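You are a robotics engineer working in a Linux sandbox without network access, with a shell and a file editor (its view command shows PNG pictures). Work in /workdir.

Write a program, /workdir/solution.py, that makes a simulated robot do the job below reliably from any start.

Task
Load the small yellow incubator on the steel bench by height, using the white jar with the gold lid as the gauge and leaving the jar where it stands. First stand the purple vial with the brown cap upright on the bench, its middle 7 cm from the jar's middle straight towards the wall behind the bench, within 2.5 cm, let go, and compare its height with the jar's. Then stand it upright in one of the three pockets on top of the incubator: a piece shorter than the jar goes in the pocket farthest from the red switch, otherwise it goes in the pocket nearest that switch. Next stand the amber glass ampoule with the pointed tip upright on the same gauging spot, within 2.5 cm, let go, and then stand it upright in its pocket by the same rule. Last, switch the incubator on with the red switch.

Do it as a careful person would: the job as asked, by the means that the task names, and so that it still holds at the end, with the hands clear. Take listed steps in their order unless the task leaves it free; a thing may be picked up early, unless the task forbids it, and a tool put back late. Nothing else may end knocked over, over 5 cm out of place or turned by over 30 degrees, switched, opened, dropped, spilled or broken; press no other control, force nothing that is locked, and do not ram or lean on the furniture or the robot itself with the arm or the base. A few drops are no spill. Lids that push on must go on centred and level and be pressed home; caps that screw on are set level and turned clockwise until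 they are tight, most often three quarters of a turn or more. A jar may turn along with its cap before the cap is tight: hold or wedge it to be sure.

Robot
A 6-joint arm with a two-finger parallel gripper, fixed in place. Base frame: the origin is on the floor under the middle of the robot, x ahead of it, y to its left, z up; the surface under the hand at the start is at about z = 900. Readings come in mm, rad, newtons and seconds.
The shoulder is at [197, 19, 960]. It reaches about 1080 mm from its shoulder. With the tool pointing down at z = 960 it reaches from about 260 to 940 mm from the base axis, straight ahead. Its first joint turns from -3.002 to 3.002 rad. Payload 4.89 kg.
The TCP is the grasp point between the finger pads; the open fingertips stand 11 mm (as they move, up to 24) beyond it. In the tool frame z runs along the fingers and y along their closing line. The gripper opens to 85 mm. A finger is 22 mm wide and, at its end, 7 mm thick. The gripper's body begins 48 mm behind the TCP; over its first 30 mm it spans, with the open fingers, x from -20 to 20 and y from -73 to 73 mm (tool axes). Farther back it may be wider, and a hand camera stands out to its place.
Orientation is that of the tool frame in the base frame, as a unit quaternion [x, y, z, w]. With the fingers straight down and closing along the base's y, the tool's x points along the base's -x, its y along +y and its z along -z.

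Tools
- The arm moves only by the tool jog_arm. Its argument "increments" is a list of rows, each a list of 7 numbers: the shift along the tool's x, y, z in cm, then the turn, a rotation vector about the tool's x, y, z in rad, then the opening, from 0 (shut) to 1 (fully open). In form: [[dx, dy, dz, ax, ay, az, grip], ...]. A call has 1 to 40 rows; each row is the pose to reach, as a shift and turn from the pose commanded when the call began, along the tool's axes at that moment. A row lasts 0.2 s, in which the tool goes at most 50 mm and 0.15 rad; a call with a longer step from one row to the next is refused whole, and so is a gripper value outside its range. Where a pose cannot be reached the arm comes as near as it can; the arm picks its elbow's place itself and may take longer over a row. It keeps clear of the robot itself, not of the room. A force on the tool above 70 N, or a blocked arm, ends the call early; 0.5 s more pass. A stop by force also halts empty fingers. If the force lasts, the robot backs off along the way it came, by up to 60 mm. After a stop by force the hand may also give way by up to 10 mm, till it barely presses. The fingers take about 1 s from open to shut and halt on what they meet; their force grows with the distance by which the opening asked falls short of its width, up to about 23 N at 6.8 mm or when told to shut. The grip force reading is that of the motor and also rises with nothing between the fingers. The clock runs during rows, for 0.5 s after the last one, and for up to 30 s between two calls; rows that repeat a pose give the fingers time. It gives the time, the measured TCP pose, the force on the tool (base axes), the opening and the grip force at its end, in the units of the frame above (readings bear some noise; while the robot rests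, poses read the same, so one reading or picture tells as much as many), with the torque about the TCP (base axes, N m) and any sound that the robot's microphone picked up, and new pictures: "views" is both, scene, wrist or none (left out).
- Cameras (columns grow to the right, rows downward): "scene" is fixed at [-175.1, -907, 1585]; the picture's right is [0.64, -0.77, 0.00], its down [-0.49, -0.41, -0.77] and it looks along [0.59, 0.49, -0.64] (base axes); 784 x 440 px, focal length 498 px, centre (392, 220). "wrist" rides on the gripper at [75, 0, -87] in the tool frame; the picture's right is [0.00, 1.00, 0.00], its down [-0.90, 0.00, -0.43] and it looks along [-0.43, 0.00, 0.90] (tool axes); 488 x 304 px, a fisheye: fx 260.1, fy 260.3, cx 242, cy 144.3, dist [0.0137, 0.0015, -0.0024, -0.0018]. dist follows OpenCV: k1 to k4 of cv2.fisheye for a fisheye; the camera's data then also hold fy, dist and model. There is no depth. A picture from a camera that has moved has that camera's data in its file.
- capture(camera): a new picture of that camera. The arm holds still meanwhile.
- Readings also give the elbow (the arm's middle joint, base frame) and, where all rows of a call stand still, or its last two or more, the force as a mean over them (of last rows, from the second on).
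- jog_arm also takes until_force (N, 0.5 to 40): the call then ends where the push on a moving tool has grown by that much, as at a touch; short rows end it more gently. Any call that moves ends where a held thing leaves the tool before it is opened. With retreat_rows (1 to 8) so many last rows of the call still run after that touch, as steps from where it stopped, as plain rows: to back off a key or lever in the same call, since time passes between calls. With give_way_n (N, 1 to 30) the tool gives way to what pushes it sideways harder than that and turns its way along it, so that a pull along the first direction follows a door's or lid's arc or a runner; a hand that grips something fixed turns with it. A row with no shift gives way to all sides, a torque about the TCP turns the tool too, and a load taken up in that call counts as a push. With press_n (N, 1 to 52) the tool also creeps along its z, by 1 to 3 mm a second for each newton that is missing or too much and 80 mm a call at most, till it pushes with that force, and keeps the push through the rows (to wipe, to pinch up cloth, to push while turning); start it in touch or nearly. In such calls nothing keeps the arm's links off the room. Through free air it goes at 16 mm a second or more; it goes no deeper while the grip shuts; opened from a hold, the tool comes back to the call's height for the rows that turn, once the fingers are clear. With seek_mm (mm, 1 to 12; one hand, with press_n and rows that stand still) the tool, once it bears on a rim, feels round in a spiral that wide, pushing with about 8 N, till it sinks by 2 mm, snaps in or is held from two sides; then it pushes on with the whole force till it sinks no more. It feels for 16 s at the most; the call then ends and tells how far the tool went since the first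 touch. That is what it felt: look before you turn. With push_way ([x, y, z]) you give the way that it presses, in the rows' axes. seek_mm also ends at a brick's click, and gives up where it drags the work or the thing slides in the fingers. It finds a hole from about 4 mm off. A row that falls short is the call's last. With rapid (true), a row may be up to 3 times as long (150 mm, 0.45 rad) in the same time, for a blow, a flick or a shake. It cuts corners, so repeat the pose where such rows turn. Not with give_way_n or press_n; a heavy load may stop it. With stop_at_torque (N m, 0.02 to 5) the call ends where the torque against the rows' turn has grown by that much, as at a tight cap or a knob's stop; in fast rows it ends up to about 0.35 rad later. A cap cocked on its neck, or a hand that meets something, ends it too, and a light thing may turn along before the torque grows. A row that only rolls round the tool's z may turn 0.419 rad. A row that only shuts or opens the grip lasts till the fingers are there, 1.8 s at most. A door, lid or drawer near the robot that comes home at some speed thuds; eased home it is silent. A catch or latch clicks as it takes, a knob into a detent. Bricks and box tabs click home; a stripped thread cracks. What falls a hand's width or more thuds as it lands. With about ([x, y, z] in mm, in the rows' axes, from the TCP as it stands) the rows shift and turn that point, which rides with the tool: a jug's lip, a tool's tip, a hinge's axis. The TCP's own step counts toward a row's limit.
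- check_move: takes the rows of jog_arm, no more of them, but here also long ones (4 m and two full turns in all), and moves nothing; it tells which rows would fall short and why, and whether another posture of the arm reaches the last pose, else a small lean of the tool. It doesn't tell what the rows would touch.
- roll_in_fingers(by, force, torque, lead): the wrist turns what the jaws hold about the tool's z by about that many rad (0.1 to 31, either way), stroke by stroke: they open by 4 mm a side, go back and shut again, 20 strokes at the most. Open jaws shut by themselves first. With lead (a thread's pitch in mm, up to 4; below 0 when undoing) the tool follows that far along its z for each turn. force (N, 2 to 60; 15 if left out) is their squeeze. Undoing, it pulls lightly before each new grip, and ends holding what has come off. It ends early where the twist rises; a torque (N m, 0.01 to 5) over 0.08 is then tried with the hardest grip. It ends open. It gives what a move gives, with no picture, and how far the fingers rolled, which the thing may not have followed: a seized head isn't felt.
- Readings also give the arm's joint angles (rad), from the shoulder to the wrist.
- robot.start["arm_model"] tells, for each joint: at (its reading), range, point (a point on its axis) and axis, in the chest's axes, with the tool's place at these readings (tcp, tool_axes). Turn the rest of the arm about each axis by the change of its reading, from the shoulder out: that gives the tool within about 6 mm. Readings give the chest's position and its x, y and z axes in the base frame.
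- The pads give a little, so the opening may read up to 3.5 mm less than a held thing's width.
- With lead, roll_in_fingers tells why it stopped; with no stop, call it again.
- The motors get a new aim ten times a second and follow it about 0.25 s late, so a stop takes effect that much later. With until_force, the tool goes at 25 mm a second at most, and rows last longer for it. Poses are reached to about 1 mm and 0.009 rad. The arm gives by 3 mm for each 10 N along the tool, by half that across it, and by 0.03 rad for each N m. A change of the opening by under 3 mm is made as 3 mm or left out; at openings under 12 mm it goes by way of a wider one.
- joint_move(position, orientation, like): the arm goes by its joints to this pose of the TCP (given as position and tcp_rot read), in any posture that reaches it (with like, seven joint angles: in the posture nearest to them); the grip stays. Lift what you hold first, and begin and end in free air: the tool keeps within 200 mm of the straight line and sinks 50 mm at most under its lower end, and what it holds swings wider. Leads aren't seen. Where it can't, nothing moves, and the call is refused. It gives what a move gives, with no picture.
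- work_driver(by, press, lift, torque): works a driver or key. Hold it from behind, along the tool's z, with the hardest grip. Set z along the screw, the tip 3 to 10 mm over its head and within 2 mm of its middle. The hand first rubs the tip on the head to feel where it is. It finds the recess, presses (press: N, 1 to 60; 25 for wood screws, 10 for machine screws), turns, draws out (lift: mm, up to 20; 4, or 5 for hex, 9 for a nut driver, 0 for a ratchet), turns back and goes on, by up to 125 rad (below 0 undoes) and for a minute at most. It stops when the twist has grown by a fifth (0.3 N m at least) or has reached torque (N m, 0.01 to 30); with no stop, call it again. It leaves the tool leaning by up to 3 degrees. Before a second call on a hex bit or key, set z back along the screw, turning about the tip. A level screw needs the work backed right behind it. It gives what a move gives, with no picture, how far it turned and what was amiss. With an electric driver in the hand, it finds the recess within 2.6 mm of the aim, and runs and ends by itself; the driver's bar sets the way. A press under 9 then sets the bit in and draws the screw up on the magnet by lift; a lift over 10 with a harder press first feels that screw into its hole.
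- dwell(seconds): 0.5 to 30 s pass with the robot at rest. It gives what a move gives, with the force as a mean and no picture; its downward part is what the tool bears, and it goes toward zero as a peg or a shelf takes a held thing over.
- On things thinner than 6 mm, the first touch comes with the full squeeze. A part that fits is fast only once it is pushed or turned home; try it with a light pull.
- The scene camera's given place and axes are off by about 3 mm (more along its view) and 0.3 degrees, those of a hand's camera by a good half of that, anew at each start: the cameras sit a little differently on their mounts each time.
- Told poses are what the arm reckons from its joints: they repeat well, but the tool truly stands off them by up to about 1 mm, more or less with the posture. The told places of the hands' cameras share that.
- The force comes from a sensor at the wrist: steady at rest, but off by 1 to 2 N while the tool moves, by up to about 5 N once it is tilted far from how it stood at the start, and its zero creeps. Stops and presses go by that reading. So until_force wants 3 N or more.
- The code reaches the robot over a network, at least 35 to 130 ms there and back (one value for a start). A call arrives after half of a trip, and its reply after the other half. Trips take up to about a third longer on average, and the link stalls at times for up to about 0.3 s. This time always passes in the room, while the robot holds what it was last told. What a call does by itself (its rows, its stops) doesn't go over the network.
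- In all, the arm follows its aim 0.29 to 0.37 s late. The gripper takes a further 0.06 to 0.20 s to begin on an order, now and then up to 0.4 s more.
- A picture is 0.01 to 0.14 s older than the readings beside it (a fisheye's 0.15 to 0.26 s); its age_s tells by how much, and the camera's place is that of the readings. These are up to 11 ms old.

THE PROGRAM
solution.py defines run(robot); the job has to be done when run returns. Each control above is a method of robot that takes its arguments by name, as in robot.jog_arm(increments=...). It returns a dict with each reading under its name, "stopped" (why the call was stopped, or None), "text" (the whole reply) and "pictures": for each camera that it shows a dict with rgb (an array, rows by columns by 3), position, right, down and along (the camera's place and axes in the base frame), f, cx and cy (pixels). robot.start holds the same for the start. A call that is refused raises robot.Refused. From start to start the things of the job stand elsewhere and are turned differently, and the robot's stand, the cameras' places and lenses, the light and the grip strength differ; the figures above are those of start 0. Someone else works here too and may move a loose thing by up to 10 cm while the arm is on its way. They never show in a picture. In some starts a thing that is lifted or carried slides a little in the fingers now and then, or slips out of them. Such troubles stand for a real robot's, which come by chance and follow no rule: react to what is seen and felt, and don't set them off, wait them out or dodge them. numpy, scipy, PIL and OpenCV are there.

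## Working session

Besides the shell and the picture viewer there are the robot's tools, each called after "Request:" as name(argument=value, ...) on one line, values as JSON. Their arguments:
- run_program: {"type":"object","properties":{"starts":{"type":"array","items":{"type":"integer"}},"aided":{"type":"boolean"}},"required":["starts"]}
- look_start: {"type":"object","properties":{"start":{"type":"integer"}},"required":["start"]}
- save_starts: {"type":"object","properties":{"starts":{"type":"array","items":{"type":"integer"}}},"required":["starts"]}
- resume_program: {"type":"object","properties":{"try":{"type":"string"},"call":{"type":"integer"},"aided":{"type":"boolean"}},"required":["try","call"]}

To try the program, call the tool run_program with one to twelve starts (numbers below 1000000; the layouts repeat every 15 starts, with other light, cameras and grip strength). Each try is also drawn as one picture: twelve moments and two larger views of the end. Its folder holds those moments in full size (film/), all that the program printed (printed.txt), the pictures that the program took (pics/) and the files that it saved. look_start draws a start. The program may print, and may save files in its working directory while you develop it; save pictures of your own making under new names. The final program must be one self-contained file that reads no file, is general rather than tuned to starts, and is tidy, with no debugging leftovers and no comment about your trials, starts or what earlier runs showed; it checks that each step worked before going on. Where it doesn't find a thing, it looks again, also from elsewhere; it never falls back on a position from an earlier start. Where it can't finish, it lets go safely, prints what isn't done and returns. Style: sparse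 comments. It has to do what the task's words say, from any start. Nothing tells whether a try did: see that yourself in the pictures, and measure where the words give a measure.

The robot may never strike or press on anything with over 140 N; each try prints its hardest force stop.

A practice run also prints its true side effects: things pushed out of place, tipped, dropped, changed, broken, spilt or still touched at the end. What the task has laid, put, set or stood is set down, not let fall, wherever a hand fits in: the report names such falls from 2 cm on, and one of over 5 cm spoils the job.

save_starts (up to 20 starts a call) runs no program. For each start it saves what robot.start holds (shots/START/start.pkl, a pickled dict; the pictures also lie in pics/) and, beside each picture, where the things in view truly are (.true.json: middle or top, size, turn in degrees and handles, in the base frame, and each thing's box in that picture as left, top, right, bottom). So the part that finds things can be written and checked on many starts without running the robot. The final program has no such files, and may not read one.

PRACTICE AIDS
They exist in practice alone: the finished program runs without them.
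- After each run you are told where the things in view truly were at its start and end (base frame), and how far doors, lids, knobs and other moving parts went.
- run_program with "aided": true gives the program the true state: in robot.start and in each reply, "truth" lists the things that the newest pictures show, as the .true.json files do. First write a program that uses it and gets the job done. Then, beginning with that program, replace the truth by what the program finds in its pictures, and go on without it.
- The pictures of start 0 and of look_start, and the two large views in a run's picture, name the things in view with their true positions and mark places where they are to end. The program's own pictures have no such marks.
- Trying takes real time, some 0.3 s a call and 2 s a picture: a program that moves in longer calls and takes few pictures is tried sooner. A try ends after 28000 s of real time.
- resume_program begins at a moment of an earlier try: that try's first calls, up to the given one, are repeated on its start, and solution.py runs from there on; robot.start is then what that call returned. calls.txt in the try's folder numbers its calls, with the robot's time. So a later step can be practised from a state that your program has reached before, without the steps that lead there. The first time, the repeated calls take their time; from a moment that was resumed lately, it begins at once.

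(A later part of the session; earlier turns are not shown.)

```bash
cd /workdir && cat build.sh && cat p1_vision.py
```

```text
cd /workdir
if [ "$1" = final ]; then cat p1_vision.py p2_job.py | grep -v '^ *trace(' > solution.py; else cat p1_vision.py p2_job.py dev_tail.py > solution.py; fi
python -c "import solution" && wc -l solution.py
"""Gauge a vial and an ampoule against a jar, load them into the incubator and switch it on.

Things are located by fitting simple shape models to colour maps of the pictures. Lengths are in mm.
"""
from dataclasses import dataclass
from itertools import chain, product

import cv2
import numpy as np
from scipy.spatial.transform import Rotation

UP = np.array([0.0, 0.0, 1.0])
BENCH = 900.0
VIAL, AMPOULE, JAR, INCUBATOR = "vial", "ampoule", "jar", "incubator"
WARM, PURPLE, GOLD, YELLOW, RED, LIT = range(6)

# Round things, as bands from the foot up: (bottom, its radius, top, its radius, colour).
BANDS = {
    VIAL: [(0, 7, 15.5, 7, PURPLE), (15.5, 7.3, 31.5, 7.3, None), (31.5, 7, 34.5, 7, PURPLE),
           (34.5, 8.5, 48, 8.5, WARM)],
    AMPOULE: [(0, 8, 4.5, 8, WARM), (4.5, 8.2, 22, 8.2, None), (22, 8, 29, 8, WARM),
              (29, 8, 36.5, 3, WARM), (36.5, 3, 44, 4.5, WARM), (44, 4.5, 56, 2, WARM)],
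    JAR: [(0, 33, 40, 33, None), (40, 33.5, 56, 33.5, GOLD)],
}

# The incubator, from the bench under its middle pocket: x towards the switch's end, y to the back.
POCKET_PITCH, POCKET_FLOOR, POCKET_RIM = 34.0, 45.0, 67.0
ROCKER = np.array([50.0, -64.6, 42.0])
PANEL_UP = np.array([0.0, 0.42, 0.907])
PANEL_OUT = np.array([0.0, -0.907, 0.42])

GAUGE_DISTANCE = 70.0
SAME_HEIGHT = 4.0

FINGERTIP = 23.5
CAMERA = np.array([75.0, 0.0, -87.0])
CARRY = 70.0
# Where the fingertips go, from a piece's foot: on the bench, for a pocket, lying, and lying to be stood up.
GRIP_AT = {VIAL: (26, 27, 36, 39), AMPOULE: (15, 22, 17, 21)}
FOR_BENCH, FOR_POCKET, LYING, ASLANT = range(4)
# Viewpoints in the incubator's axes: x, y and the hand's lean.
LOOKOUTS = [(-20, -330, 0), (-200, -330, 0), (160, -330, 0), (0, -200, 10), (-350, -330, 0), (330, -330, 0)]


def unit(v):
    return v / np.linalg.norm(v)


def level(v):
    return np.array([v[0], v[1], 0.0])


def turned(v, degrees):
    return Rotation.from_euler("z", degrees, degrees=True).apply(v)


def ramp(x, low, high):
    return np.clip((x - low) / (high - low), 0, 1)


def apart(a, b):
    return np.linalg.norm(level(a - b))


def angle_between(a, b):
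    """The turn about the vertical, in degrees, that takes one direction to another."""
    return np.degrees(np.arctan2(np.cross(a, b)[2], level(a) @ b))


def fingertip(gap):
    """How far the fingertips stand beyond the TCP."""
    return 24.0 - 13.0 * (gap / 85.0) ** 2.4


# ---------------------------------------------------------------- shapes

@dataclass
class Round:
    """A vial, ampoule or jar: the middle of its foot, its axis, and its height over the model's."""
    kind: str
    foot: np.ndarray
    axis: np.ndarray
    stretch: float = 1.0

    @property
    def height(self):
        return BANDS[self.kind][-1][2] * self.stretch

    @property
    def radius(self):
        return max(band[1] for band in BANDS[self.kind])

    @property
    def middle(self):
        return self.foot + self.axis * self.height / 2

    @property
    def extent(self):
        return np.hypot(self.height / 2, self.radius)

    @property
    def colours(self):
        return [GOLD] if self.kind == JAR else [WARM, PURPLE]

    @property
    def upright(self):
        return self.axis[2] > 0.95

    def moved(self, shift=(0, 0, 0), turn=(0, 0, 0), grow=0.0):
        axis = Rotation.from_rotvec(turn).apply(self.axis)
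        foot = self.middle + shift - axis * self.height / 2
        return Round(self.kind, foot, axis, self.stretch * (1 + grow / self.height))

    def parts(self, eye):
        a = unit(np.cross(self.axis, [0.6, 0.48, 0.64]))
        angles = np.linspace(0, 2 * np.pi, 40 if self.kind == JAR else 20, endpoint=False)[:, None]
        ring = np.cos(angles) * a + np.sin(angles) * np.cross(self.axis, a)
        step = self.axis * self.stretch
        eye_level = (eye - self.foot) @ self.axis / self.stretch
        far_first = sorted(BANDS[self.kind], key=lambda b: -abs((b[0] + b[2]) / 2 - eye_level))
        return [(self.foot + np.vstack([ring * r0 + step * z0, ring * r1 + step * z1]), colour)
                for z0, r0, z1, r1, colour in far_first]


def block(half_x, y0, y1, z0, z1, rounding):
    return np.array([(sx * (half_x - rounding * (1 - np.cos(t))), y + sy * rounding * (1 - np.sin(t)), z)
                     for sx in (-1, 1) for y, sy in ((y0, 1), (y1, -1)) for z in (z0, z1)
                     for t in np.linspace(0, np.pi / 2, 4)])


def on_panel(x0, x1, corners):
    return np.array([ROCKER + [x, 0, 0] + PANEL_UP * up + PANEL_OUT * out
                     for x in (x0, x1) for up, out in corners])


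INCUBATOR_PARTS = [
    (block(73.8, -50, 23.7, 5, 43.9, 11), YELLOW),
    (block(50.8, -17, 17.3, 45, 62.4, 3), YELLOW),
    (np.array([(x, y, z) for x in (-73.4, 73.4)
               for y, z in ((-70.5, 6), (-70.5, 15.3), (-50.9, 61.5), (-19.9, 61.5), (-19.9, 6))]), YELLOW),
    (on_panel(-108.7, -46.5, [(-3.3, -1.8), (14.8, -1.8)]), None),
    (on_panel(-10.7, 10.7, [(-15, -1.8), (15, -1.8)]), None),
    (on_panel(-8.7, 8.7, [(-13.7, 0), (13.7, 0), (-13.7, 2.8), (11.7, 7.5)]), RED),
]


@dataclass
class Incubator:
    foot: np.ndarray
    back: np.ndarray
    kind = INCUBATOR
    colours = [YELLOW, RED]
    extent = 95.0

    @property
    def axes(self):
        return np.array([np.cross(self.back, UP), self.back, UP])

    @property
    def middle(self):
        return self.at([0, -27, 35])

    def at(self, local):
        return self.foot + np.asarray(local) @ self.axes

    def pocket(self, index):
        """The floor of a pocket: -1 is farthest from the switch, 1 nearest."""
        return self.at([index * POCKET_PITCH, 0, POCKET_FLOOR])

    def covers(self, point, margin):
        x, y, _ = self.axes @ (point - self.foot)
        return abs(x) < 74 + margin and -62 - margin < y < 24 + margin

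    def moved(self, shift=(0, 0, 0), turn=(0, 0, 0), grow=0.0):
        return Incubator(self.foot + shift, Rotation.from_rotvec(turn).apply(self.back))

    def parts(self, eye):
        return [(self.at(points), colour) for points, colour in INCUBATOR_PARTS]


@dataclass
class Fingers:
    position: np.ndarray
    axes: np.ndarray
    gap: float

    def parts(self, eye):
        tip, half = fingertip(self.gap), self.gap / 2
        pad = [(11, half, tip), (11, half + 8, tip), (13, half, tip - 38), (13, half + 15, tip - 38)]
        links = [(20, half, tip - 38), (20, half + 31, tip - 44), (20, 6, -80), (20, 73, -70)]
        return [(self.position + np.array([(sx * x, sy * y, z) for x, y, z in part for sx in (-1, 1)])
                 @ self.axes.T, None) for part in (pad, links) for sy in (-1, 1)]


def cloud(thing):
    """Points that fill a shape."""
    points = [(corners[:, None] * share + corners * (1 - share)).reshape(-1, 3)
              for corners, _ in thing.parts(thing.middle) for share in np.linspace(0, 0.5, 9)]
    return np.unique(np.round(np.vstack(points) / [2, 2, 0.5]), axis=0) * [2, 2, 0.5]


# ---------------------------------------------------------------- seeing

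def colour_maps(rgb):
    """How far each pixel has each colour, from 0 to 1, with the mostly grey scene as the white."""
    image = cv2.GaussianBlur(rgb.astype(np.float32), (0, 0), 0.7)
    green = image[..., 1]
    low, high = np.percentile(green, [35, 95])
    usable = image[(green >= max(low, 1)) & (green <= high)]
    ratios = np.log((usable + 1) / (usable[:, 1:2] + 1))
    greyish = (np.abs(ratios[:, 0] - ratios[:, 2]) < 0.62)
    image = image / np.exp(np.median(ratios[greyish] if greyish.any() else ratios, axis=0))
    red, blue = (np.log((image[..., c] + 4) / (image[..., 1] + 4)) for c in (0, 2))
    rust = red + 0.2 * blue
    maps = [ramp(rust, 0.11, 0.24) * ramp(-blue, 0.02, 0.16) * ramp(rust, 0.9, 0.7),
            ramp(blue, 0.08, 0.32) * ramp(red, 0.03, 0.14),
            ramp(-blue, 0.07, 0.22) * ramp(red, 0.0, 0.06) * ramp(rust, 0.26, 0.18),
            ramp(-blue, 0.3, 0.5) * ramp(red, -0.08, 0.03) * ramp(rust, 0.3, 0.2),
            ramp(rust, 0.5, 0.9) * ramp(blue, 0.5, 0.3),
            np.ones_like(red)]
    lit = ramp(image.max(axis=2), 9, 20)
    return (np.dstack(maps) * lit[..., None]).astype(np.float32)


class View:
    """One picture with its camera, and the things known to hide parts of it."""

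    def __init__(self, picture, hiding=(), offset=0.0):
        self.rgb = picture["rgb"]
        self.eye = np.array(picture["position"], float) + offset
        self.axes = np.array([picture["right"], picture["down"], picture["along"]], float)
        self.focal = np.array([picture["f"], picture.get("fy", picture["f"])])
        self.centre = np.array([picture["cx"], picture["cy"]])
        self.dist = picture["dist"] if picture.get("model") == "fisheye" else None
        self.maps = colour_maps(self.rgb)
        self.hiding = list(hiding)

    def _bulge(self, angle):
        return 1 + sum(k * angle ** (2 * i + 2) for i, k in enumerate(self.dist))

    def project(self, points):
        q = (points - self.eye) @ self.axes.T
        if self.dist is None:
            return q[..., :2] / np.maximum(q[..., 2:], 1e-6) * self.focal + self.centre
        r = np.hypot(q[..., :1], q[..., 1:2]) + 1e-9
        angle = np.minimum(np.arctan2(r, q[..., 2:]), 1.5)
        return q[..., :2] / r * angle * self._bulge(angle) * self.focal + self.centre

    def hit(self, pixels, z):
        """Where the rays of these pixels meet the level z."""
        m = (pixels - self.centre) / self.focal
        r = np.linalg.norm(m, axis=-1, keepdims=True) + 1e-9
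        angle = np.arctan(r)
        if self.dist is not None:
            for _ in range(6):
                angle = r / self._bulge(angle)
        rays = np.concatenate([m / r * np.sin(angle), np.cos(angle)], axis=-1) @ self.axes
        return self.eye + rays * (z - self.eye[2]) / np.minimum(rays[..., 2:], -1e-3)

    def sample(self, image, points):
        pixels = self.project(points).astype(np.float32)
        return cv2.remap(image, pixels[..., 0], pixels[..., 1], cv2.INTER_LINEAR)

    def blobs(self, mask, z, smallest, largest):
        """The middle pixels of the patches whose area, if they are at level z, is in this range."""
        _, _, stats, middles = cv2.connectedComponentsWithStats(mask.astype(np.uint8))
        found = []
        for count, pixel in zip(stats[1:, cv2.CC_STAT_AREA], middles[1:]):
            distance = np.linalg.norm(self.hit(pixel, z) - self.eye)
            area = count * (distance / self.focal[0]) ** 2
            if count >= 8 and distance < 1600 and smallest < area < largest:
                found.append((area, pixel))
        return [pixel for _, pixel in sorted(found, key=lambda f: -f[0])]


class Window:
    """An undistorted cut-out of a view round one thing, in which shapes are drawn and compared."""
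    FINE = 3

    def __init__(self, view, thing, margin=15, hiding=None):
        self.eye, self.colours = view.eye, thing.colours
        distance = np.linalg.norm(thing.middle - view.eye)
        along = (thing.middle - view.eye) / distance
        right = unit(np.cross(view.axes[1], along))
        self.axes = np.array([right, np.cross(along, right), along])
        spread = np.tan(np.arcsin(min((thing.extent + margin) / distance, 0.8)))
        self.focal = min(max(view.focal[0], distance), 130 / spread)
        self.pixel_size = distance / self.focal
        self.half = int(spread * self.focal) + 1
        self.size = 2 * self.half + 1
        grid = np.mgrid[-self.half:self.half + 1, -self.half:self.half + 1] / self.focal
        points = view.eye + np.dstack([grid[1], grid[0], np.ones_like(grid[0])]) @ self.axes
        self.free = view.sample(view.maps[..., LIT], points)[..., None]
        self.seen = np.dstack([view.sample(view.maps[..., c], points) for c in self.colours])
        self.seen /= np.maximum(self.free, 1e-3)
        for other in view.hiding if hiding is None else hiding:
            self.free[self.outline(other, 1.5) > 0] = 0

    def _hulls(self, thing, scale):
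        for points, colour in thing.parts(self.eye):
            q = (points - self.eye) @ self.axes.T
            if q[:, 2].max() > 5:
                pixels = q[:, :2] / np.maximum(q[:, 2:], 5) * self.focal + self.half
                yield cv2.convexHull(np.round(((pixels + 0.5) * scale - 0.5) * 16).astype(np.int32)), colour

    def outline(self, thing, margin):
        canvas = np.zeros((self.size, self.size), np.uint8)
        for hull, _ in self._hulls(thing, 1):
            cv2.fillConvexPoly(canvas, hull, 1, cv2.LINE_8, 4)
        width = 2 * int(round(margin / self.pixel_size)) + 1
        return cv2.dilate(canvas, cv2.getStructuringElement(cv2.MORPH_ELLIPSE, (width, width)))

    def draw(self, thing):
        canvas = np.zeros((self.size * self.FINE, self.size * self.FINE, len(self.colours)), np.uint8)
        for hull, colour in self._hulls(thing, self.FINE):
            cv2.fillConvexPoly(canvas, hull, [255 * (c == colour) for c in self.colours], cv2.LINE_8, 4)
        small = cv2.resize(canvas, (self.size, self.size), interpolation=cv2.INTER_AREA)
        return small.reshape(self.seen.shape).astype(np.float32) / 255

    def misfit(self, thing, blur):
        return cv2.GaussianBlur((self.draw(thing) - self.seen) * self.free, (0, 0), blur).ravel()

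    def match(self, thing):
        """The overlap of drawn and seen colour, from 0 to 1; low too if little of the thing shows."""
        drawn = self.draw(thing)
        near = self.outline(thing, 5)[..., None] * self.free
        union = max((np.maximum(drawn, self.seen) * near).sum(), 0.6 * drawn.sum(), 1.0)
        return float((np.minimum(drawn, self.seen) * near).sum() / union)


def slide(direction, spread):
    return np.r_[direction, 0, 0, 0, 0], spread


def swing(axis, degrees, arm=25.0):
    return np.r_[0, 0, 0, np.asarray(axis) / arm, 0], np.radians(degrees) * arm


def grow(spread):
    return np.r_[0, 0, 0, 0, 0, 0, 1.0], spread


ON_LEVEL = [slide([1, 0, 0], 30), slide([0, 1, 0], 30)]


def fit(windows, thing, freedoms, blurs=(3.0, 1.2)):
    """Move a shape within its freedoms (direction, expected spread) till it matches the windows best."""
    basis = np.array([direction for direction, _ in freedoms])
    stiffness = np.array([2.0 / spread ** 2 for _, spread in freedoms])

    def posed(x):
        change = x @ basis
        return thing.moved(change[:3], change[3:6], change[6])

    x = np.zeros(len(basis))
    for blur in blurs:
        def misfit(values):
            return np.concatenate([w.misfit(posed(values), blur) for w in windows])

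        def cost(values, errors):
            return errors @ errors + stiffness @ values ** 2

        step = 0.4 * blur * min(w.pixel_size for w in windows) + 0.2
        errors = misfit(x)
        for _ in range(8):
            slopes = np.array([(misfit(x + d) - misfit(x - d)) / (2 * step) for d in step * np.eye(len(x))])
            move = -np.linalg.solve(slopes @ slopes.T + np.diag(stiffness), slopes @ errors + stiffness * x)
            trials = [(x + k * move, misfit(x + k * move)) for k in (0.4, 1.0, 2.0)]
            best, best_errors = min(trials, key=lambda t: cost(*t))
            if cost(best, best_errors) >= cost(x, errors):
                break
            x, errors, done = best, best_errors, np.abs(best - x).max() < 0.06 * blur
            if done:
                break
    result = posed(x)
    return result, min(w.match(result) for w in windows)


def freedoms_at_rest(thing):
    if thing.kind == INCUBATOR:
        return ON_LEVEL + [swing(UP, 20, 70)]
    return ON_LEVEL if thing.upright else ON_LEVEL + [swing(UP, 30)]


def guesses(view, kind, incubator):
    """Rough poses, in one group for each patch of the kind's colour."""
    headings = [turned([1, 0, 0], angle) for angle in range(0, 360, 20)]
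    if kind == INCUBATOR:
        for pixel in view.blobs(view.maps[..., YELLOW] > 0.5, BENCH + 45, 1500, 30000)[:4]:
            yield [Incubator(view.hit(pixel, BENCH + 45) - 45 * UP + 25 * back, back) for back in headings]
    elif kind == JAR:
        for pixel in view.blobs(view.maps[..., GOLD] > 0.5, BENCH + 52, 900, 7000)[:4]:
            yield [Round(JAR, view.hit(pixel, BENCH + 52) - 52 * UP, UP)]
    else:
        for pixel in view.blobs(view.maps[..., WARM] > 0.5, BENCH + 35, 70, 1100)[:10]:
            group = []
            for piece, patch in ((VIAL, 41), (AMPOULE, 35)):
                for standing, lying in ((0, 8), (POCKET_FLOOR, 53), (POCKET_RIM, 73)):
                    for axis, z in [(UP, standing + patch)] + [(heading, lying) for heading in headings]:
                        guess = Round(piece, view.hit(pixel, BENCH + z) - axis * patch, axis)
                        if incubator.covers(guess.middle, -6) == bool(standing):
                            group.append(guess)
            if group:
                yield group


def recognise(view, kind, incubator=None):
    """The best fitting thing for each patch, with its match, the best first."""
    found = []
    for group in guesses(view, kind, incubator):
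        window = Window(view, group[0], 40)
        ranked = sorted(group, key=lambda guess: np.square(window.misfit(guess, 3.0)).sum())
        tried = ranked[:3] + [guess for guess in ranked[3:] if guess.kind != INCUBATOR and guess.upright]
        found.append(max((fit([window], guess, freedoms_at_rest(guess)) for guess in tried), key=lambda f: f[1]))
    return sorted(found, key=lambda f: -f[1])
```

```bash
cd /workdir && sed -n 1,420p p2_job.py
```

```text
def wall_direction(view, incubator):
    """The bench's front edge is the longest straight line before the incubator; the wall lies across it."""
    grey = np.log(cv2.GaussianBlur(view.rgb.astype(np.float32).mean(axis=2), (0, 0), 1.0) + 8)
    ahead, aside = np.mgrid[-560:-150:2.0, -450:450:6.0]

    def edge(direction):
        points = incubator.foot + ahead[..., None] * direction + aside[..., None] * np.cross(direction, UP)
        shown = view.sample(np.ones_like(grey), points) > 0.999
        steps = np.diff(view.sample(grey, points), axis=0) * (shown[1:] & shown[:-1])
        profile = np.abs(np.clip(steps, -0.15, 0.15).mean(axis=1))
        return profile.max(), direction, ahead[profile.argmax(), 0]

    strength, direction, front = max((edge(turned(incubator.back, a)) for a in range(-40, 41)), key=lambda e: e[0])
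    return (direction, front) if strength > 0.03 else None


# ---------------------------------------------------------------- moving

class Trouble(Exception):
    """A step didn't work out."""


def hand_axes(facing, lean):
    """Fingers that point down, and by `lean` degrees along `facing`, and that close across it."""
    sin, cos = np.sin(np.radians(lean)), np.cos(np.radians(lean))
    x, z = -facing * cos - UP * sin, facing * sin - UP * cos
    return np.column_stack([x, np.cross(z, x), z])


def tips_at(point, axes, short=0.0):
    """The pose that has the fingertips at a point, or so far short of it."""
    return point - axes[:, 2] * (FINGERTIP + short), axes


@dataclass
class Grasp:
    """A way to take a piece: the fingertips' place from its middle, the hand's axes, and the jaws' widths."""
    offset: np.ndarray
    axes: np.ndarray
    gap: float = 42.0
    width: float = 16.0
    drawback: float = 0.0

    def pose(self, piece, short=0.0):
        return tips_at(piece.middle + self.offset, self.axes, short)

    def room(self, piece, others):
        """How near the open hand comes to these points."""
        x, y, z = ((others - piece.middle - self.offset) @ self.axes).T
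        half_x = np.interp(-z, [30, 38], [11, 21])
        half_y = np.minimum(self.gap / 2 + np.interp(-z, [0, 38, 46, 70], [8, 15, 31, 60]), 75)
        return np.maximum(np.maximum(abs(x) - half_x, abs(y) - half_y), z).min()

    def sight(self, piece, others):
        """How near these points come to the camera's line of sight on the way in."""
        ray = self.pose(piece, 55)[0] + self.axes @ CAMERA - piece.foot
        return np.linalg.norm(np.cross(others - piece.foot, unit(ray)), axis=1).min()


class Arm:
    def __init__(self, robot):
        self.robot, self.reading, self.opening = robot, robot.start, 85.0

    @property
    def position(self):
        return np.array(self.reading["position"], float)

    @property
    def axes(self):
        return Rotation.from_quat(self.reading["tcp_rot"]).as_matrix()

    @property
    def gap(self):
        return self.reading["finger_gap"]

    def way_to(self, position, axes):
        """The shift and the turn to a pose, as the robot takes them."""
        return np.r_[(position - self.position) @ self.axes / 10, Rotation.from_matrix(self.axes.T @ axes).as_rotvec()]

    def can_pass(self, *poses):
        rows = [[*self.way_to(*pose).tolist(), self.opening / 85] for pose in poses]
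        return not self.robot.check_move(increments=rows).get("would fall short")

    def towards(self, position, axes, step=40.0, **options):
        """Move straight to a pose in equal rows; tells why the move was stopped, if it was."""
        way = self.way_to(position, axes)
        count = min(int(max(np.linalg.norm(way[:3]) * 10 / step, np.linalg.norm(way[3:]) / 0.13)) + 1, 38)
        rows = [[*(way * min(k, count) / count).tolist(), self.opening / 85] for k in range(1, count + 3)]
        self.reading = self.robot.jog_arm(increments=rows, **options)
        return self.reading["stopped"]

    def move(self, position, axes, **options):
        stopped = self.towards(position, axes, **options)
        if stopped or np.linalg.norm(position - self.position) > 5:
            raise Trouble(stopped or "a pose is out of reach")

    def shift(self, by, **options):
        return self.towards(self.position + by, self.axes, **options)

    def grip(self, opening):
        self.opening = opening
        self.shift(np.zeros(3))

    def rise(self, height):
        """Bring the fingertips up to at least this height over the bench."""
        missing = BENCH + height - (self.position + self.axes[:, 2] * FINGERTIP)[2]
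        if missing > 3:
            self.shift(UP * missing, step=25)

    def fly(self, position, axes):
        """Go to a viewpoint or as near as the arm gets, with a detour if the camera's mast is in the way."""
        self.rise(150)
        here = self.position
        low = np.r_[here[:2], min(here[2], position[2])]
        side = np.sign(np.cross(here, position)[2])
        for via in (turned(start, side * angle) for angle in (0, 6, 12, 18, 24) for start in (here, low)):
            if self.can_pass((via, self.axes), (position, axes)):
                if np.linalg.norm(via - here) > 1:
                    self.towards(via, self.axes)
                break
        self.towards(position, axes)


# ---------------------------------------------------------------- the job

class Job:
    def __init__(self, robot):
        self.robot, self.arm = robot, Arm(robot)
        self.camera_offset = np.zeros(3)
        self.wall = self.along = self.front = None
        self.places, self.leads, self.pockets = {}, [], {}
        self.held = None

    # ---- finding the incubator, the jar and the wall

    def look(self):
        hiding = [Fingers(self.arm.position, self.arm.axes, self.arm.gap)] + ([self.in_hand()] if self.held else [])
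        picture = self.robot.capture(camera="wrist")["pictures"]["wrist"]
        return View(picture, hiding, self.arm.axes @ self.camera_offset)

    def first_views(self):
        """The scene camera's view, then the hand camera's all round from where it is."""
        yield View(self.robot.capture(camera="scene")["pictures"]["scene"])
        place, facing = self.arm.position, unit(level(self.arm.position))
        for angle in (0, 50, 100, 50, 0, -50):
            self.arm.towards(place, hand_axes(turned(facing, angle), 10))
            yield self.look()

    def lookouts(self):
        """Views of the bench from over its free front half."""
        incubator = self.places[INCUBATOR]
        for x, y, lean in LOOKOUTS:
            self.arm.fly(*tips_at(incubator.at([x, y, 200]), hand_axes(incubator.back, lean)))
            yield self.look()

    def search(self, kind, views):
        """Find the jar or the incubator in the first of these views that shows it."""
        for view in views:
            for thing, match in recognise(view, kind)[:1]:
                trace("search", kind, round(match, 2))
                if match > 0.72:
                    self.places[kind] = thing
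                    return
        raise Trouble(f"the {kind} isn't to be seen")

    def stays(self, view, kind):
        """Note where the jar or the incubator is now, and tell whether that is where it was."""
        old = self.places[kind]
        new, match = fit([Window(view, old)], old, freedoms_at_rest(old))
        trace("stays", kind, np.round(new.foot, 1), round(match, 2))
        if match < 0.72:
            self.search(kind, chain([view], self.lookouts()))
            return False
        self.places[kind] = new
        return apart(new.foot, old.foot) < 15

    def survey(self):
        self.search(INCUBATOR, self.first_views())
        for view in self.lookouts():
            self.leads += self.pieces_in(view)
            edge = wall_direction(view, self.places[INCUBATOR])
            if edge:
                self.wall, self.along = edge[0], np.cross(edge[0], UP)
                self.front = self.places[INCUBATOR].foot @ self.wall + edge[1]
                self.search(JAR, chain([view], self.lookouts()))
                return
        raise Trouble("the bench's edge isn't to be seen")

    def travel(self, position, axes, **options):
        """Go far along the bench by way of its front half, since tall things stand at the back."""
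        lane = self.front + 150
        if abs((position - self.arm.position) @ self.along) > 220:
            for point in (self.arm.position, position):
                if point @ self.wall > lane + 40:
                    self.arm.move(point - self.wall * (point @ self.wall - lane), axes, **options)
        self.arm.move(position, axes, **options)

    def look_at_incubator(self, angle=0):
        self.arm.opening = 85
        self.arm.rise(125)
        for _ in range(4):
            incubator = self.places[INCUBATOR]
            self.travel(*tips_at(incubator.at([0, -35, 135]), hand_axes(turned(incubator.back, angle), 10)))
            view = self.look()
            if self.stays(view, INCUBATOR):
                return view
        raise Trouble("the incubator doesn't stay in its place")

    def calibrate(self):
        """Work out how far the hand camera sits off its told place, from three views of the incubator."""
        rows, seen = [], []
        for angle in (-45, 45, 0):
            view, incubator = self.look_at_incubator(angle), self.places[INCUBATOR]
            floating, _ = fit([Window(view, incubator)], incubator, freedoms_at_rest(incubator) + [slide(UP, 20)])
            rows.append(np.c_[np.eye(3)[:, :2], -self.arm.axes])
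            seen.append(floating.foot - BENCH * UP)
        answer, misfit = np.linalg.lstsq(np.vstack(rows), np.hstack(seen), rcond=None)[:2]
        trace("calibrate", np.round(answer[2:], 1), np.round(misfit, 1))
        if misfit.sum() > 12:
            raise Trouble("the views of the incubator disagree")
        self.camera_offset += answer[2:]
        self.places[INCUBATOR] = Incubator(np.r_[answer[:2], BENCH], incubator.back)

    # ---- finding a piece

    def pieces_in(self, view):
        found = recognise(view, VIAL, self.places[INCUBATOR])
        trace("pieces", [(p.kind, np.round(p.middle).tolist(), p.upright, round(m, 2)) for p, m in found if m > 0.3])
        return [piece for piece, match in found if match > 0.5]

    def within_reach(self, piece):
        incubator = self.places[INCUBATOR]
        return (self.front - 20 < piece.middle @ self.wall < incubator.foot @ self.wall + 100
                and apart(piece.middle, incubator.middle) < 650)

    def look_at(self, lead, close):
        """The pieces seen from close to a lead, or from over the bench's front half in case it is false."""
        place = level(lead.middle) + UP * BENCH
        self.arm.opening = 42
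        self.arm.rise(120)
        if close:
            standing = Round(lead.kind, place, UP)
            grasps = self.ranked(standing, self.standing_grasps(standing, FOR_BENCH))
            poses = [tips_at(place, grasp.axes, 145 if lead.middle[2] > BENCH + 40 else 130) for grasp in grasps]
        else:
            back = max(place @ self.wall - self.front - 130, 20)
            lean = np.clip(np.degrees(np.arctan2(back + 90, 280)) - 23, 5, 30)
            poses = [tips_at(place - back * self.wall + height * UP, hand_axes(self.wall, lean - less))
                     for height in (180, 150) for less in (0, 10)]
        for pose in poses[:25]:
            if self.arm.can_pass(pose):
                self.travel(*pose)
                break
        return self.pieces_in(self.look())

    def find_piece(self, kind):
        """Look closely at one likely patch after the other till the piece is among them."""
        leads = [(self.places[kind], True)] if kind in self.places else []
        leads += [(lead, False) for lead in sorted(self.leads, key=lambda lead: lead.kind != kind)]
        lookouts, ruled_out = self.lookouts(), []
        for _ in range(30):
            leads = [(lead, sure) for lead, sure in leads if self.within_reach(lead)
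                     and all(apart(lead.middle, place) > 15 for place in ruled_out)]
            if not leads:
                view = next(lookouts, None)
                if view is None:
                    break
                leads = [(lead, False) for lead in self.pieces_in(view)]
                continue
            lead, sure = leads.pop(0)
            seen = self.look_at(lead, sure)
            there = min(seen, key=lambda piece: apart(piece.middle, lead.middle), default=None)
            if there is None or apart(there.middle, lead.middle) > 25:
                leads = [(piece, False) for piece in sorted(seen, key=lambda piece: piece.kind != kind)] + leads
                ruled_out.append(lead.middle)
            elif not sure:
                leads.insert(0, (there, True))
            else:
                others = [piece for piece in seen if apart(piece.middle, there.middle) > 15]
                self.places[there.kind] = there
                self.leads = others + [old for old in self.leads if apart(old.middle, there.middle) > 130]
                if there.kind == kind:
                    return there
                leads = [(piece, False) for piece in others] + leads
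                ruled_out.append(there.middle)
        raise Trouble(f"the {kind} isn't to be seen")

    def confirm(self, piece, tolerance):
        """A piece's place in a new picture; it must be about where it was."""
        seen, match = fit([Window(self.look(), piece)], piece, freedoms_at_rest(piece))
        trace("confirm", np.round(seen.middle, 1), round(match, 2))
        if match < 0.45 or apart(seen.middle, piece.middle) > tolerance:
            raise Trouble(f"the {piece.kind} isn't where it was")
        self.places[piece.kind] = seen
        return seen

    # ---- taking a piece

    def neighbours(self, piece):
        return ([self.places[INCUBATOR], self.places[JAR]]
                + [other for other in self.leads + [self.places.get(VIAL), self.places.get(AMPOULE)]
                   if other and other is not self.places.get(piece.kind) and apart(other.middle, piece.middle) > 14])

    def standing_grasps(self, piece, purpose):
        height = GRIP_AT[piece.kind][FOR_POCKET if piece.foot[2] > BENCH + 30 else purpose]
        best = 15 if purpose == FOR_BENCH else 8
        return [Grasp(UP * (height - piece.height / 2), hand_axes(turned(self.wall, angle), lean), gap,
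                      drawback=0.1 * abs(angle + 1) + 0.5 * abs(lean - best) + 0.3 * (42 - gap))
                for angle in range(-90, 91, 5) for lean in (best, best - 7) for gap in (42, 30)]

    def lying_grasps(self, piece):
        """Across the piece or, where a neighbour is too near for that, by its two ends."""
        grasps, heading = [], unit(level(piece.axis))
        for facing, by_ends in ((heading, False), (-heading, False),
                                (np.cross(heading, UP), True), (np.cross(UP, heading), True)):
            for lean in (0, 15, 28, -15, -28):
                axes = hand_axes(facing, lean)
                corner = UP * 11 * abs(axes[2, 0])
                for higher, gap, back in product((0, 2.5), (42, 28), (0, 5)):
                    drawback = 0.1 * abs(lean) + 3 * max(-facing @ self.wall - 0.2, 0) ** 0.5 * 8 + higher + back / 5
                    if by_ends:
                        offset = -facing * (back + lean / 28) + corner * 0.7
                        grasps.append(Grasp(offset + UP * (higher - 5.5), axes, piece.height + gap - 16, piece.height,
                                            drawback + 5))
                    else:
                        offset = piece.axis * (GRIP_AT[piece.kind][LYING] - piece.height / 2) + corner
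                        grasps.append(Grasp(offset + UP * (higher - 5.5), axes, gap, 16, drawback + (42 - gap) / 7))
        return grasps

    def ranked(self, piece, grasps, least_room=-np.inf):
        others = np.vstack([cloud(other) for other in self.neighbours(piece)])
        others = np.vstack([others[np.linalg.norm(level(others - piece.middle), axis=1) < 130], np.zeros(3)])
        rated = [(grasp.room(piece, others), grasp.sight(piece, others), grasp) for grasp in grasps]
        rated.sort(key=lambda r: r[2].drawback - 2 * min(r[0], 8) - 0.7 * min(r[1], 7))
        trace("ranked", [(round(r[0], 1), round(r[1], 1), round(r[2].drawback, 1), r[2].gap) for r in rated[:2]])
        return [grasp for room, _, grasp in rated if room > least_room]

    def take(self, piece, grasps):
        """Close the fingers on a piece, in the best of these ways that is clear and within reach."""
        for grasp in self.ranked(piece, grasps, 0.0)[:25]:
            if self.arm.can_pass(grasp.pose(piece, 55), grasp.pose(piece)):
                break
        else:
            raise Trouble(f"the hand can't get at the {piece.kind}")
        self.arm.opening = grasp.gap
        if np.linalg.norm(self.arm.way_to(*grasp.pose(piece))[3:]) > 0.3:
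            self.arm.move(*grasp.pose(piece, 110))
        self.arm.move(*grasp.pose(piece, 55))
        piece = self.confirm(piece, 8)
        self.arm.move(*grasp.pose(piece), step=5, until_force=6)
        piece = self.confirm(piece, 5)
        self.arm.grip(max(grasp.width - 20, 0))
        if abs(self.arm.gap - grasp.width) > 5:
            raise Trouble(f"the fingers missed the {piece.kind}")
        self.held = Round(piece.kind, (piece.foot - self.arm.position) @ self.arm.axes, piece.axis @ self.arm.axes)
        self.check_hold()

    def pick(self, piece, purpose):
        if not piece.upright:
            piece = self.stand_up(piece)
        self.take(piece, self.standing_grasps(piece, purpose))
        self.lift()

    # ---- carrying and setting down

    def in_hand(self):
        return Round(self.held.kind, self.arm.position + self.arm.axes @ self.held.foot, self.arm.axes @ self.held.axis)

    def check_hold(self):
        """See how the piece sits in the fingers now."""
        view, piece, axes = self.look(), self.in_hand(), self.arm.axes
        if self.arm.gap < self.arm.opening + 3:
            raise Trouble(f"the {piece.kind} has left the fingers")
        seen, match = fit([Window(view, piece, hiding=[])], piece, [slide(axes[:, 1], 3), slide(piece.axis, 6)])
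        trace("hold", np.round((seen.foot - piece.foot) @ axes, 1), round(match, 2))
        if match > 0.55:
            self.held = Round(piece.kind, (seen.foot - self.arm.position) @ axes, seen.axis @ axes)
        return view

    def lift(self):
        piece = self.in_hand()
        height = CARRY + 8 * self.places[INCUBATOR].covers(piece.middle, 20) + 8 * (not piece.upright)
        self.arm.move(self.arm.position + UP * max(BENCH + height - piece.foot[2], 10), self.arm.axes, step=20)
        self.check_hold()

    def standing_pose(self, foot, facing):
        """The pose in which the held piece is upright with its foot there."""
        axes = hand_axes(facing, np.degrees(np.arctan2(-self.held.axis[0], -self.held.axis[2])))
        return foot - axes @ self.held.foot, axes

    def touch_down(self, foot, facing):
        """Lower the held piece till it meets something, and tell whether that is at this place."""
        if not self.arm.towards(*self.standing_pose(foot - 6 * UP, facing), step=2, until_force=3):
            raise Trouble(f"the {self.held.kind} met nothing to stand on")
        if self.in_hand().foot[2] > foot[2] + 4 or self.arm.gap < 3:
            self.check_hold()
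        trace("touch", np.round(self.in_hand().foot - foot, 1))
        return self.in_hand().foot[2] < foot[2] + 7

    def let_go(self):
        self.places[self.held.kind], self.held = self.in_hand(), None
        self.arm.grip(min(self.arm.gap + 17, 85))
        self.arm.move(self.arm.position - self.arm.axes[:, 2] * 60, self.arm.axes, step=15)

    def stand(self, foot, facing):
        self.arm.move(*self.standing_pose(foot + UP * 16, facing), step=15)
        self.check_hold()
        if not self.touch_down(foot, facing):
            raise Trouble(f"the {self.held.kind} was held up on its way down")
        self.let_go()

    def free_place(self, piece):
        """A place on the bench before the incubator, with room on both sides for a slanted hand."""
        incubator = self.places[INCUBATOR]
        edge = incubator.foot + self.wall * (self.front - incubator.foot @ self.wall)
        others = np.vstack([cloud(other) for other in self.neighbours(piece)])

        def worth(place):
```

```bash
cd /workdir && sed -n 421,900p p2_job.py; cat dev_tail.py; ls
```

```text
            room = np.hypot(0.55 * ((others - place) @ self.along), (others - place) @ self.wall).min()
            return min(room, 75) + 0.1 * (place - edge) @ self.wall - 0.03 * apart(place, piece.middle)

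        return max((edge + self.along * aside + self.wall * ahead
                    for aside in range(-140, 61, 20) for ahead in range(90, 191, 25)), key=worth)

    def put_aside(self):
        """Set the held piece down in a free place: standing, or else lying as nearly along the bench as can be."""
        self.lift()
        piece, axes = self.in_hand(), self.arm.axes
        place = self.free_place(piece)
        if piece.upright:
            self.travel(*self.standing_pose(place + UP * (piece.foot[2] - BENCH), self.wall), step=20)
            self.stand(place, self.wall)
            return
        facing = np.cross(axes[:, 1], UP)
        now = angle_between(self.wall, facing)
        wanted = (now + angle_between(piece.axis, self.along) + 180) % 360 - 180
        wanted = wanted if abs(wanted) < 105 else 0
        axes = Rotation.from_euler("z", wanted - now, degrees=True).as_matrix() @ axes
        position = level(place - axes @ self.held.middle) + UP * self.arm.position[2]
        if abs(wanted - now) > 150:
            self.arm.move(self.arm.position, Rotation.from_euler("z", -now, degrees=True).as_matrix() @ self.arm.axes)
        self.travel(position, axes, step=20)
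        self.arm.move(position + UP * (BENCH + 22 - self.in_hand().middle[2]), axes, step=15)
        if not self.arm.shift(-22 * UP, step=2, until_force=3) or self.arm.gap < self.arm.opening + 3:
            raise Trouble(f"the {piece.kind} wasn't laid down")
        self.let_go()
        laid = self.places[piece.kind]
        self.places[piece.kind] = Round(piece.kind, level(laid.foot) + UP * (BENCH + 8), unit(level(laid.axis)))

    def stand_up(self, piece):
        """Lay a fallen piece along the bench in a free place, take it there aslant, and turn it upright."""
        kind = piece.kind
        for _ in range(3):
            self.take(piece, self.lying_grasps(piece))
            self.put_aside()
            piece = self.confirm(self.places[kind], 15)
            self.arm.rise(100)
            if piece.axis @ self.along > 0.95:
                break
        else:
            raise Trouble(f"the {kind} can't be laid straight")
        self.arm.move(self.arm.position, hand_axes(unit(self.wall + piece.axis), 0))
        axes = hand_axes(piece.axis, -55)
        offset = piece.axis * (GRIP_AT[kind][ASLANT] - piece.height / 2) - 6.2 * UP + 11 * axes[:, 0]
        self.take(piece, [Grasp(offset, axes)])
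        self.arm.move(self.arm.position + UP * 45, axes, step=15)
        self.stand(level(piece.middle) + UP * BENCH, piece.axis)
        piece = self.find_piece(kind)
        if not piece.upright:
            raise Trouble(f"the {kind} fell over again")
        return piece

    # ---- the steps of the job

    @property
    def spot(self):
        return self.places[JAR].foot + self.wall * GAUGE_DISTANCE

    def gauge(self, kind):
        """Stand a piece behind the jar, and choose its pocket by their heights."""
        self.pick(self.find_piece(kind), FOR_BENCH)
        facing = turned(self.wall, -25)
        for _ in range(4):
            self.travel(*self.standing_pose(self.spot - 15 * self.wall - 20 * self.along + UP * CARRY, facing), step=20)
            if self.stays(self.check_hold(), JAR):
                break
        else:
            raise Trouble("the jar doesn't stay in its place")
        self.arm.move(*self.standing_pose(self.spot + UP * CARRY, facing), step=20)
        self.stand(self.spot, facing)
        piece, jar = self.measure(kind)
        if apart(piece.foot, self.spot) > 15:
            raise Trouble(f"the {kind} is off the gauging spot")
        pocket = -1 if piece.height < jar.height - SAME_HEIGHT else 1
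        print(f"The {kind} measures {piece.height:.1f} mm, the jar {jar.height:.1f} mm.")
        if pocket in self.pockets.values():
            raise Trouble(f"the pocket for the {kind} is taken")
        self.pockets[kind] = pocket

    def measure(self, kind):
        """The piece on the gauging spot and the jar, with their heights as seen from above and from the side."""
        self.arm.rise(85)
        views = [self.look()]
        self.arm.opening = 85
        self.arm.move(*tips_at(self.spot - 25 * self.wall - 40 * self.along + 85 * UP, hand_axes(self.along, 35)))
        views.append(self.look())
        measured = []
        for thing in (Round(kind, self.spot, UP), self.places[JAR]):
            thing, match = fit([Window(view, thing) for view in views], thing, ON_LEVEL + [grow(15)])
            trace("gauge", thing.kind, round(thing.height, 1), round(match, 2))
            if match < 0.5:
                raise Trouble(f"the {thing.kind} isn't standing where it should")
            self.places[thing.kind] = Round(thing.kind, thing.foot, UP)
            measured.append(thing)
        return measured

    def load(self, kind):
        piece, pocket = self.find_piece(kind), self.pockets[kind]
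        if not (piece.upright and np.linalg.norm(piece.foot - self.places[INCUBATOR].pocket(pocket)) < 10):
            self.pick(piece, FOR_POCKET)
            self.insert(pocket)
        if not self.seated(self.look_at_incubator(), kind):
            raise Trouble(f"the {kind} isn't standing in its pocket")

    def insert(self, pocket):
        self.arm.move(self.arm.position + UP * 8, self.arm.axes)
        for _ in range(4):
            incubator = self.places[INCUBATOR]
            self.arm.move(*self.standing_pose(incubator.pocket(pocket) + UP * 33, incubator.back), step=20)
            if self.stays(self.check_hold(), INCUBATOR):
                break
        else:
            raise Trouble("the incubator doesn't stay in its place")
        incubator = self.places[INCUBATOR]
        for further in (0, 2.5, -2.5, 5, -5):
            floor = incubator.pocket(pocket) + incubator.back * further
            self.arm.move(*self.standing_pose(floor + UP * 28, incubator.back), step=5)
            trace("aim", np.round(floor, 1))
            if self.touch_down(floor, incubator.back):
                self.let_go()
                return
            self.arm.shift(UP * 6)
        raise Trouble(f"the {self.held.kind} doesn't go into its pocket")

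    def seated(self, view, kind):
        floor = self.places[INCUBATOR].pocket(self.pockets[kind])
        piece = Round(kind, floor, UP)
        piece, match = fit([Window(view, piece)], piece, ON_LEVEL)
        trace("seated", kind, np.round(piece.foot - floor, 1), round(match, 2))
        return match > 0.45 and apart(piece.foot, floor) < 8

    def check_pockets(self):
        view = self.look_at_incubator()
        for kind in self.pockets:
            if not self.seated(view, kind):
                self.load(kind)

    def is_on(self):
        """Whether the display is lit."""
        view = self.look_at_incubator()
        up, x = np.mgrid[-1:13:0.5, -105:-50:0.5]
        points = ROCKER + x[..., None] * [1, 0, 0] + up[..., None] * PANEL_UP - 1.8 * PANEL_OUT
        display = view.sample(view.rgb.astype(np.float32), self.places[INCUBATOR].at(points))
        trace("display", np.mean(display[..., 1] > 1.2 * display[..., 0] + 40))
        return np.mean(display[..., 1] > 1.2 * display[..., 0] + 40) > 0.05

    def switch_on(self):
        """Press the rocker's top edge from above at a slant, so that the incubator doesn't slide away."""
        if self.is_on():
            return
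        incubator = self.places[INCUBATOR]
        axes = hand_axes(incubator.back, 35)
        edge = incubator.at(ROCKER + [0, -1.1, 15.4]) + 4 * axes[:, 0]
        self.arm.grip(0)
        self.arm.move(*tips_at(edge, axes, 80))
        if not self.stays(self.look(), INCUBATOR) or apart(self.places[INCUBATOR].foot, incubator.foot) > 5:
            raise Trouble("the incubator was moved")
        self.arm.move(*tips_at(edge, axes, 5), step=10)
        start, resting = self.arm.position, np.array(self.arm.reading["contact_force"])
        for _ in range(20):
            self.arm.shift(axes[:, 2] * 1.5)
            push = np.linalg.norm(self.arm.reading["contact_force"] - resting)
            if "click" in self.arm.reading["text"] or push > 45 or np.linalg.norm(self.arm.position - start) > 13:
                break
        self.arm.shift(-axes[:, 2] * 70, step=20)
        if not self.is_on():
            raise Trouble("the display is still dark")

    # ---- setbacks

    def recover(self):
        """Get back to an empty hand, clear of the bench."""
        if self.held and self.arm.gap > self.arm.opening + 3:
            self.put_aside()
        elif self.held:
            self.places[self.held.kind] = Round(self.held.kind, level(self.in_hand().middle) + UP * BENCH, UP)
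            self.held = None
        else:
            self.arm.grip(max(self.arm.opening, min(self.arm.gap + 17, 85)))
        self.arm.rise(130)

    def attempt(self, step, *arguments):
        for count in range(6):
            try:
                if count:
                    self.recover()
                step(*arguments)
                return True
            except (Trouble, self.robot.Refused) as trouble:
                print(f"Setback: {str(trouble).split(';')[0]}")
        return False

    def withdraw(self):
        """End with the hand empty and away from everything."""
        self.attempt(self.recover)
        if self.held:
            self.arm.shift(UP * (BENCH - 5 - self.in_hand().foot[2]), step=3, until_force=4)
            self.held = None
            self.arm.grip(min(self.arm.gap + 17, 85))
        self.arm.rise(150)
        if self.wall is not None:
            self.arm.shift(self.wall * min(self.front + 150 - self.arm.position @ self.wall, 0))


def run(robot):
    job = Job(robot)
    steps = [("finding the incubator, the jar and the wall", job.survey),
             ("checking the hand camera", job.calibrate)]
    for kind in (VIAL, AMPOULE):
        steps += [(f"gauging the {kind}", job.gauge, kind), (f"loading the {kind}", job.load, kind)]
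    steps += [("checking the pockets", job.check_pockets), ("switching on", job.switch_on),
              ("checking the pockets again", job.check_pockets)]
    while steps and job.attempt(*steps[0][1:]):
        steps.pop(0)
    job.withdraw()
    print("Not done: " + "; ".join(step[0] for step in steps) if steps else "Both pieces are loaded and it is on.")


# ==== development wrapper
import pickle as _pk, sys as _sys, traceback as _tb
_LOG, _TXT = [], []
_NM = ('spore test vial', 'lifting ampoule', 'jar of firming cream', 'test incubator')


def trace(*a):
    _TXT.append('   ' + ' '.join(map(str, a)))


def _who():
    f, names = _sys._getframe(2), []
    while f:
        if 'self' in f.f_locals and type(f.f_locals['self']).__name__ == 'Job':
            names.append(f.f_code.co_name)
        f = f.f_back
    return '/'.join(n for n in names[::-1] if n not in ('do', 'attempt', 'look'))


class _Spy:
    def __init__(s, r):
        s.r, s.start, s.Refused, s.last, s.n = r, r.start, r.Refused, r.start, 0

    def jog_arm(s, **k):
        s.n += 1
        s.last = r = s.r.jog_arm(**k)
        heard = [l for l in r['text'].split('\n') if 'heard' in l]
        _TXT.append(f"c{s.n} t{r['time']:.0f} {_who()} {r['position']} F{r['contact_force']} gap {r['finger_gap']} {r['grasp_force']} {(r['stopped'] or '')[:150]} {heard or ''}")
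        return r

    def capture(s, camera):
        s.n += 1
        r = s.r.capture(camera=camera)
        tr = r.get('truth') or []
        _LOG.append(dict(tag=_who(), pic=r['pictures'][camera], p=np.array(s.last['position']), call=s.n,
                         R=Rotation.from_quat(s.last['tcp_rot']).as_matrix(), truth=tr, gap=s.last['finger_gap']))
        _TXT.append(f"c{s.n} pic{len(_LOG) - 1} {_who()} " + ' '.join(
            f"{t['name'][-7:]}{t['centre']}/{t.get('tilt')}" for t in tr if t['name'] in _NM))
        return r

    def check_move(s, **k):
        s.n += 1
        r = s.r.check_move(**k)
        if 'every row' not in r['text']:
            _TXT.append(f"c{s.n} check {_who()} {r.get('would fall short')} {r['text'][:150]}")
        return r

    def __getattr__(s, n):
        s.n += 1
        return getattr(s.r, n)


_run, _print = run, print


def print(*a):
    _TXT.append('>>> ' + ' '.join(map(str, a)))


def run(robot):
    try:
        _run(_Spy(robot))
    except Exception:
        _TXT.append('>>> ' + _tb.format_exc())
    _pk.dump(_LOG, open('log.pkl', 'wb'))
    open('trace.txt', 'w').write('\n'.join(_TXT) + '\n')
    _print('\n'.join(t[:200] for t in _TXT if t.startswith('>>>')))
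aided1.py
aided2.py
build.sh
cal.py
cam.py
col.py
dev_tail.py
ev.py
ev2.py
ev3.py
exp_drop.py
explore_base.py
m1.py
m2.py
m3.py
mont.py
p1_vision.py
p2_job.py
pics
runs
shots
show.py
slip.py
solution.py
start0
tab.py
v
```

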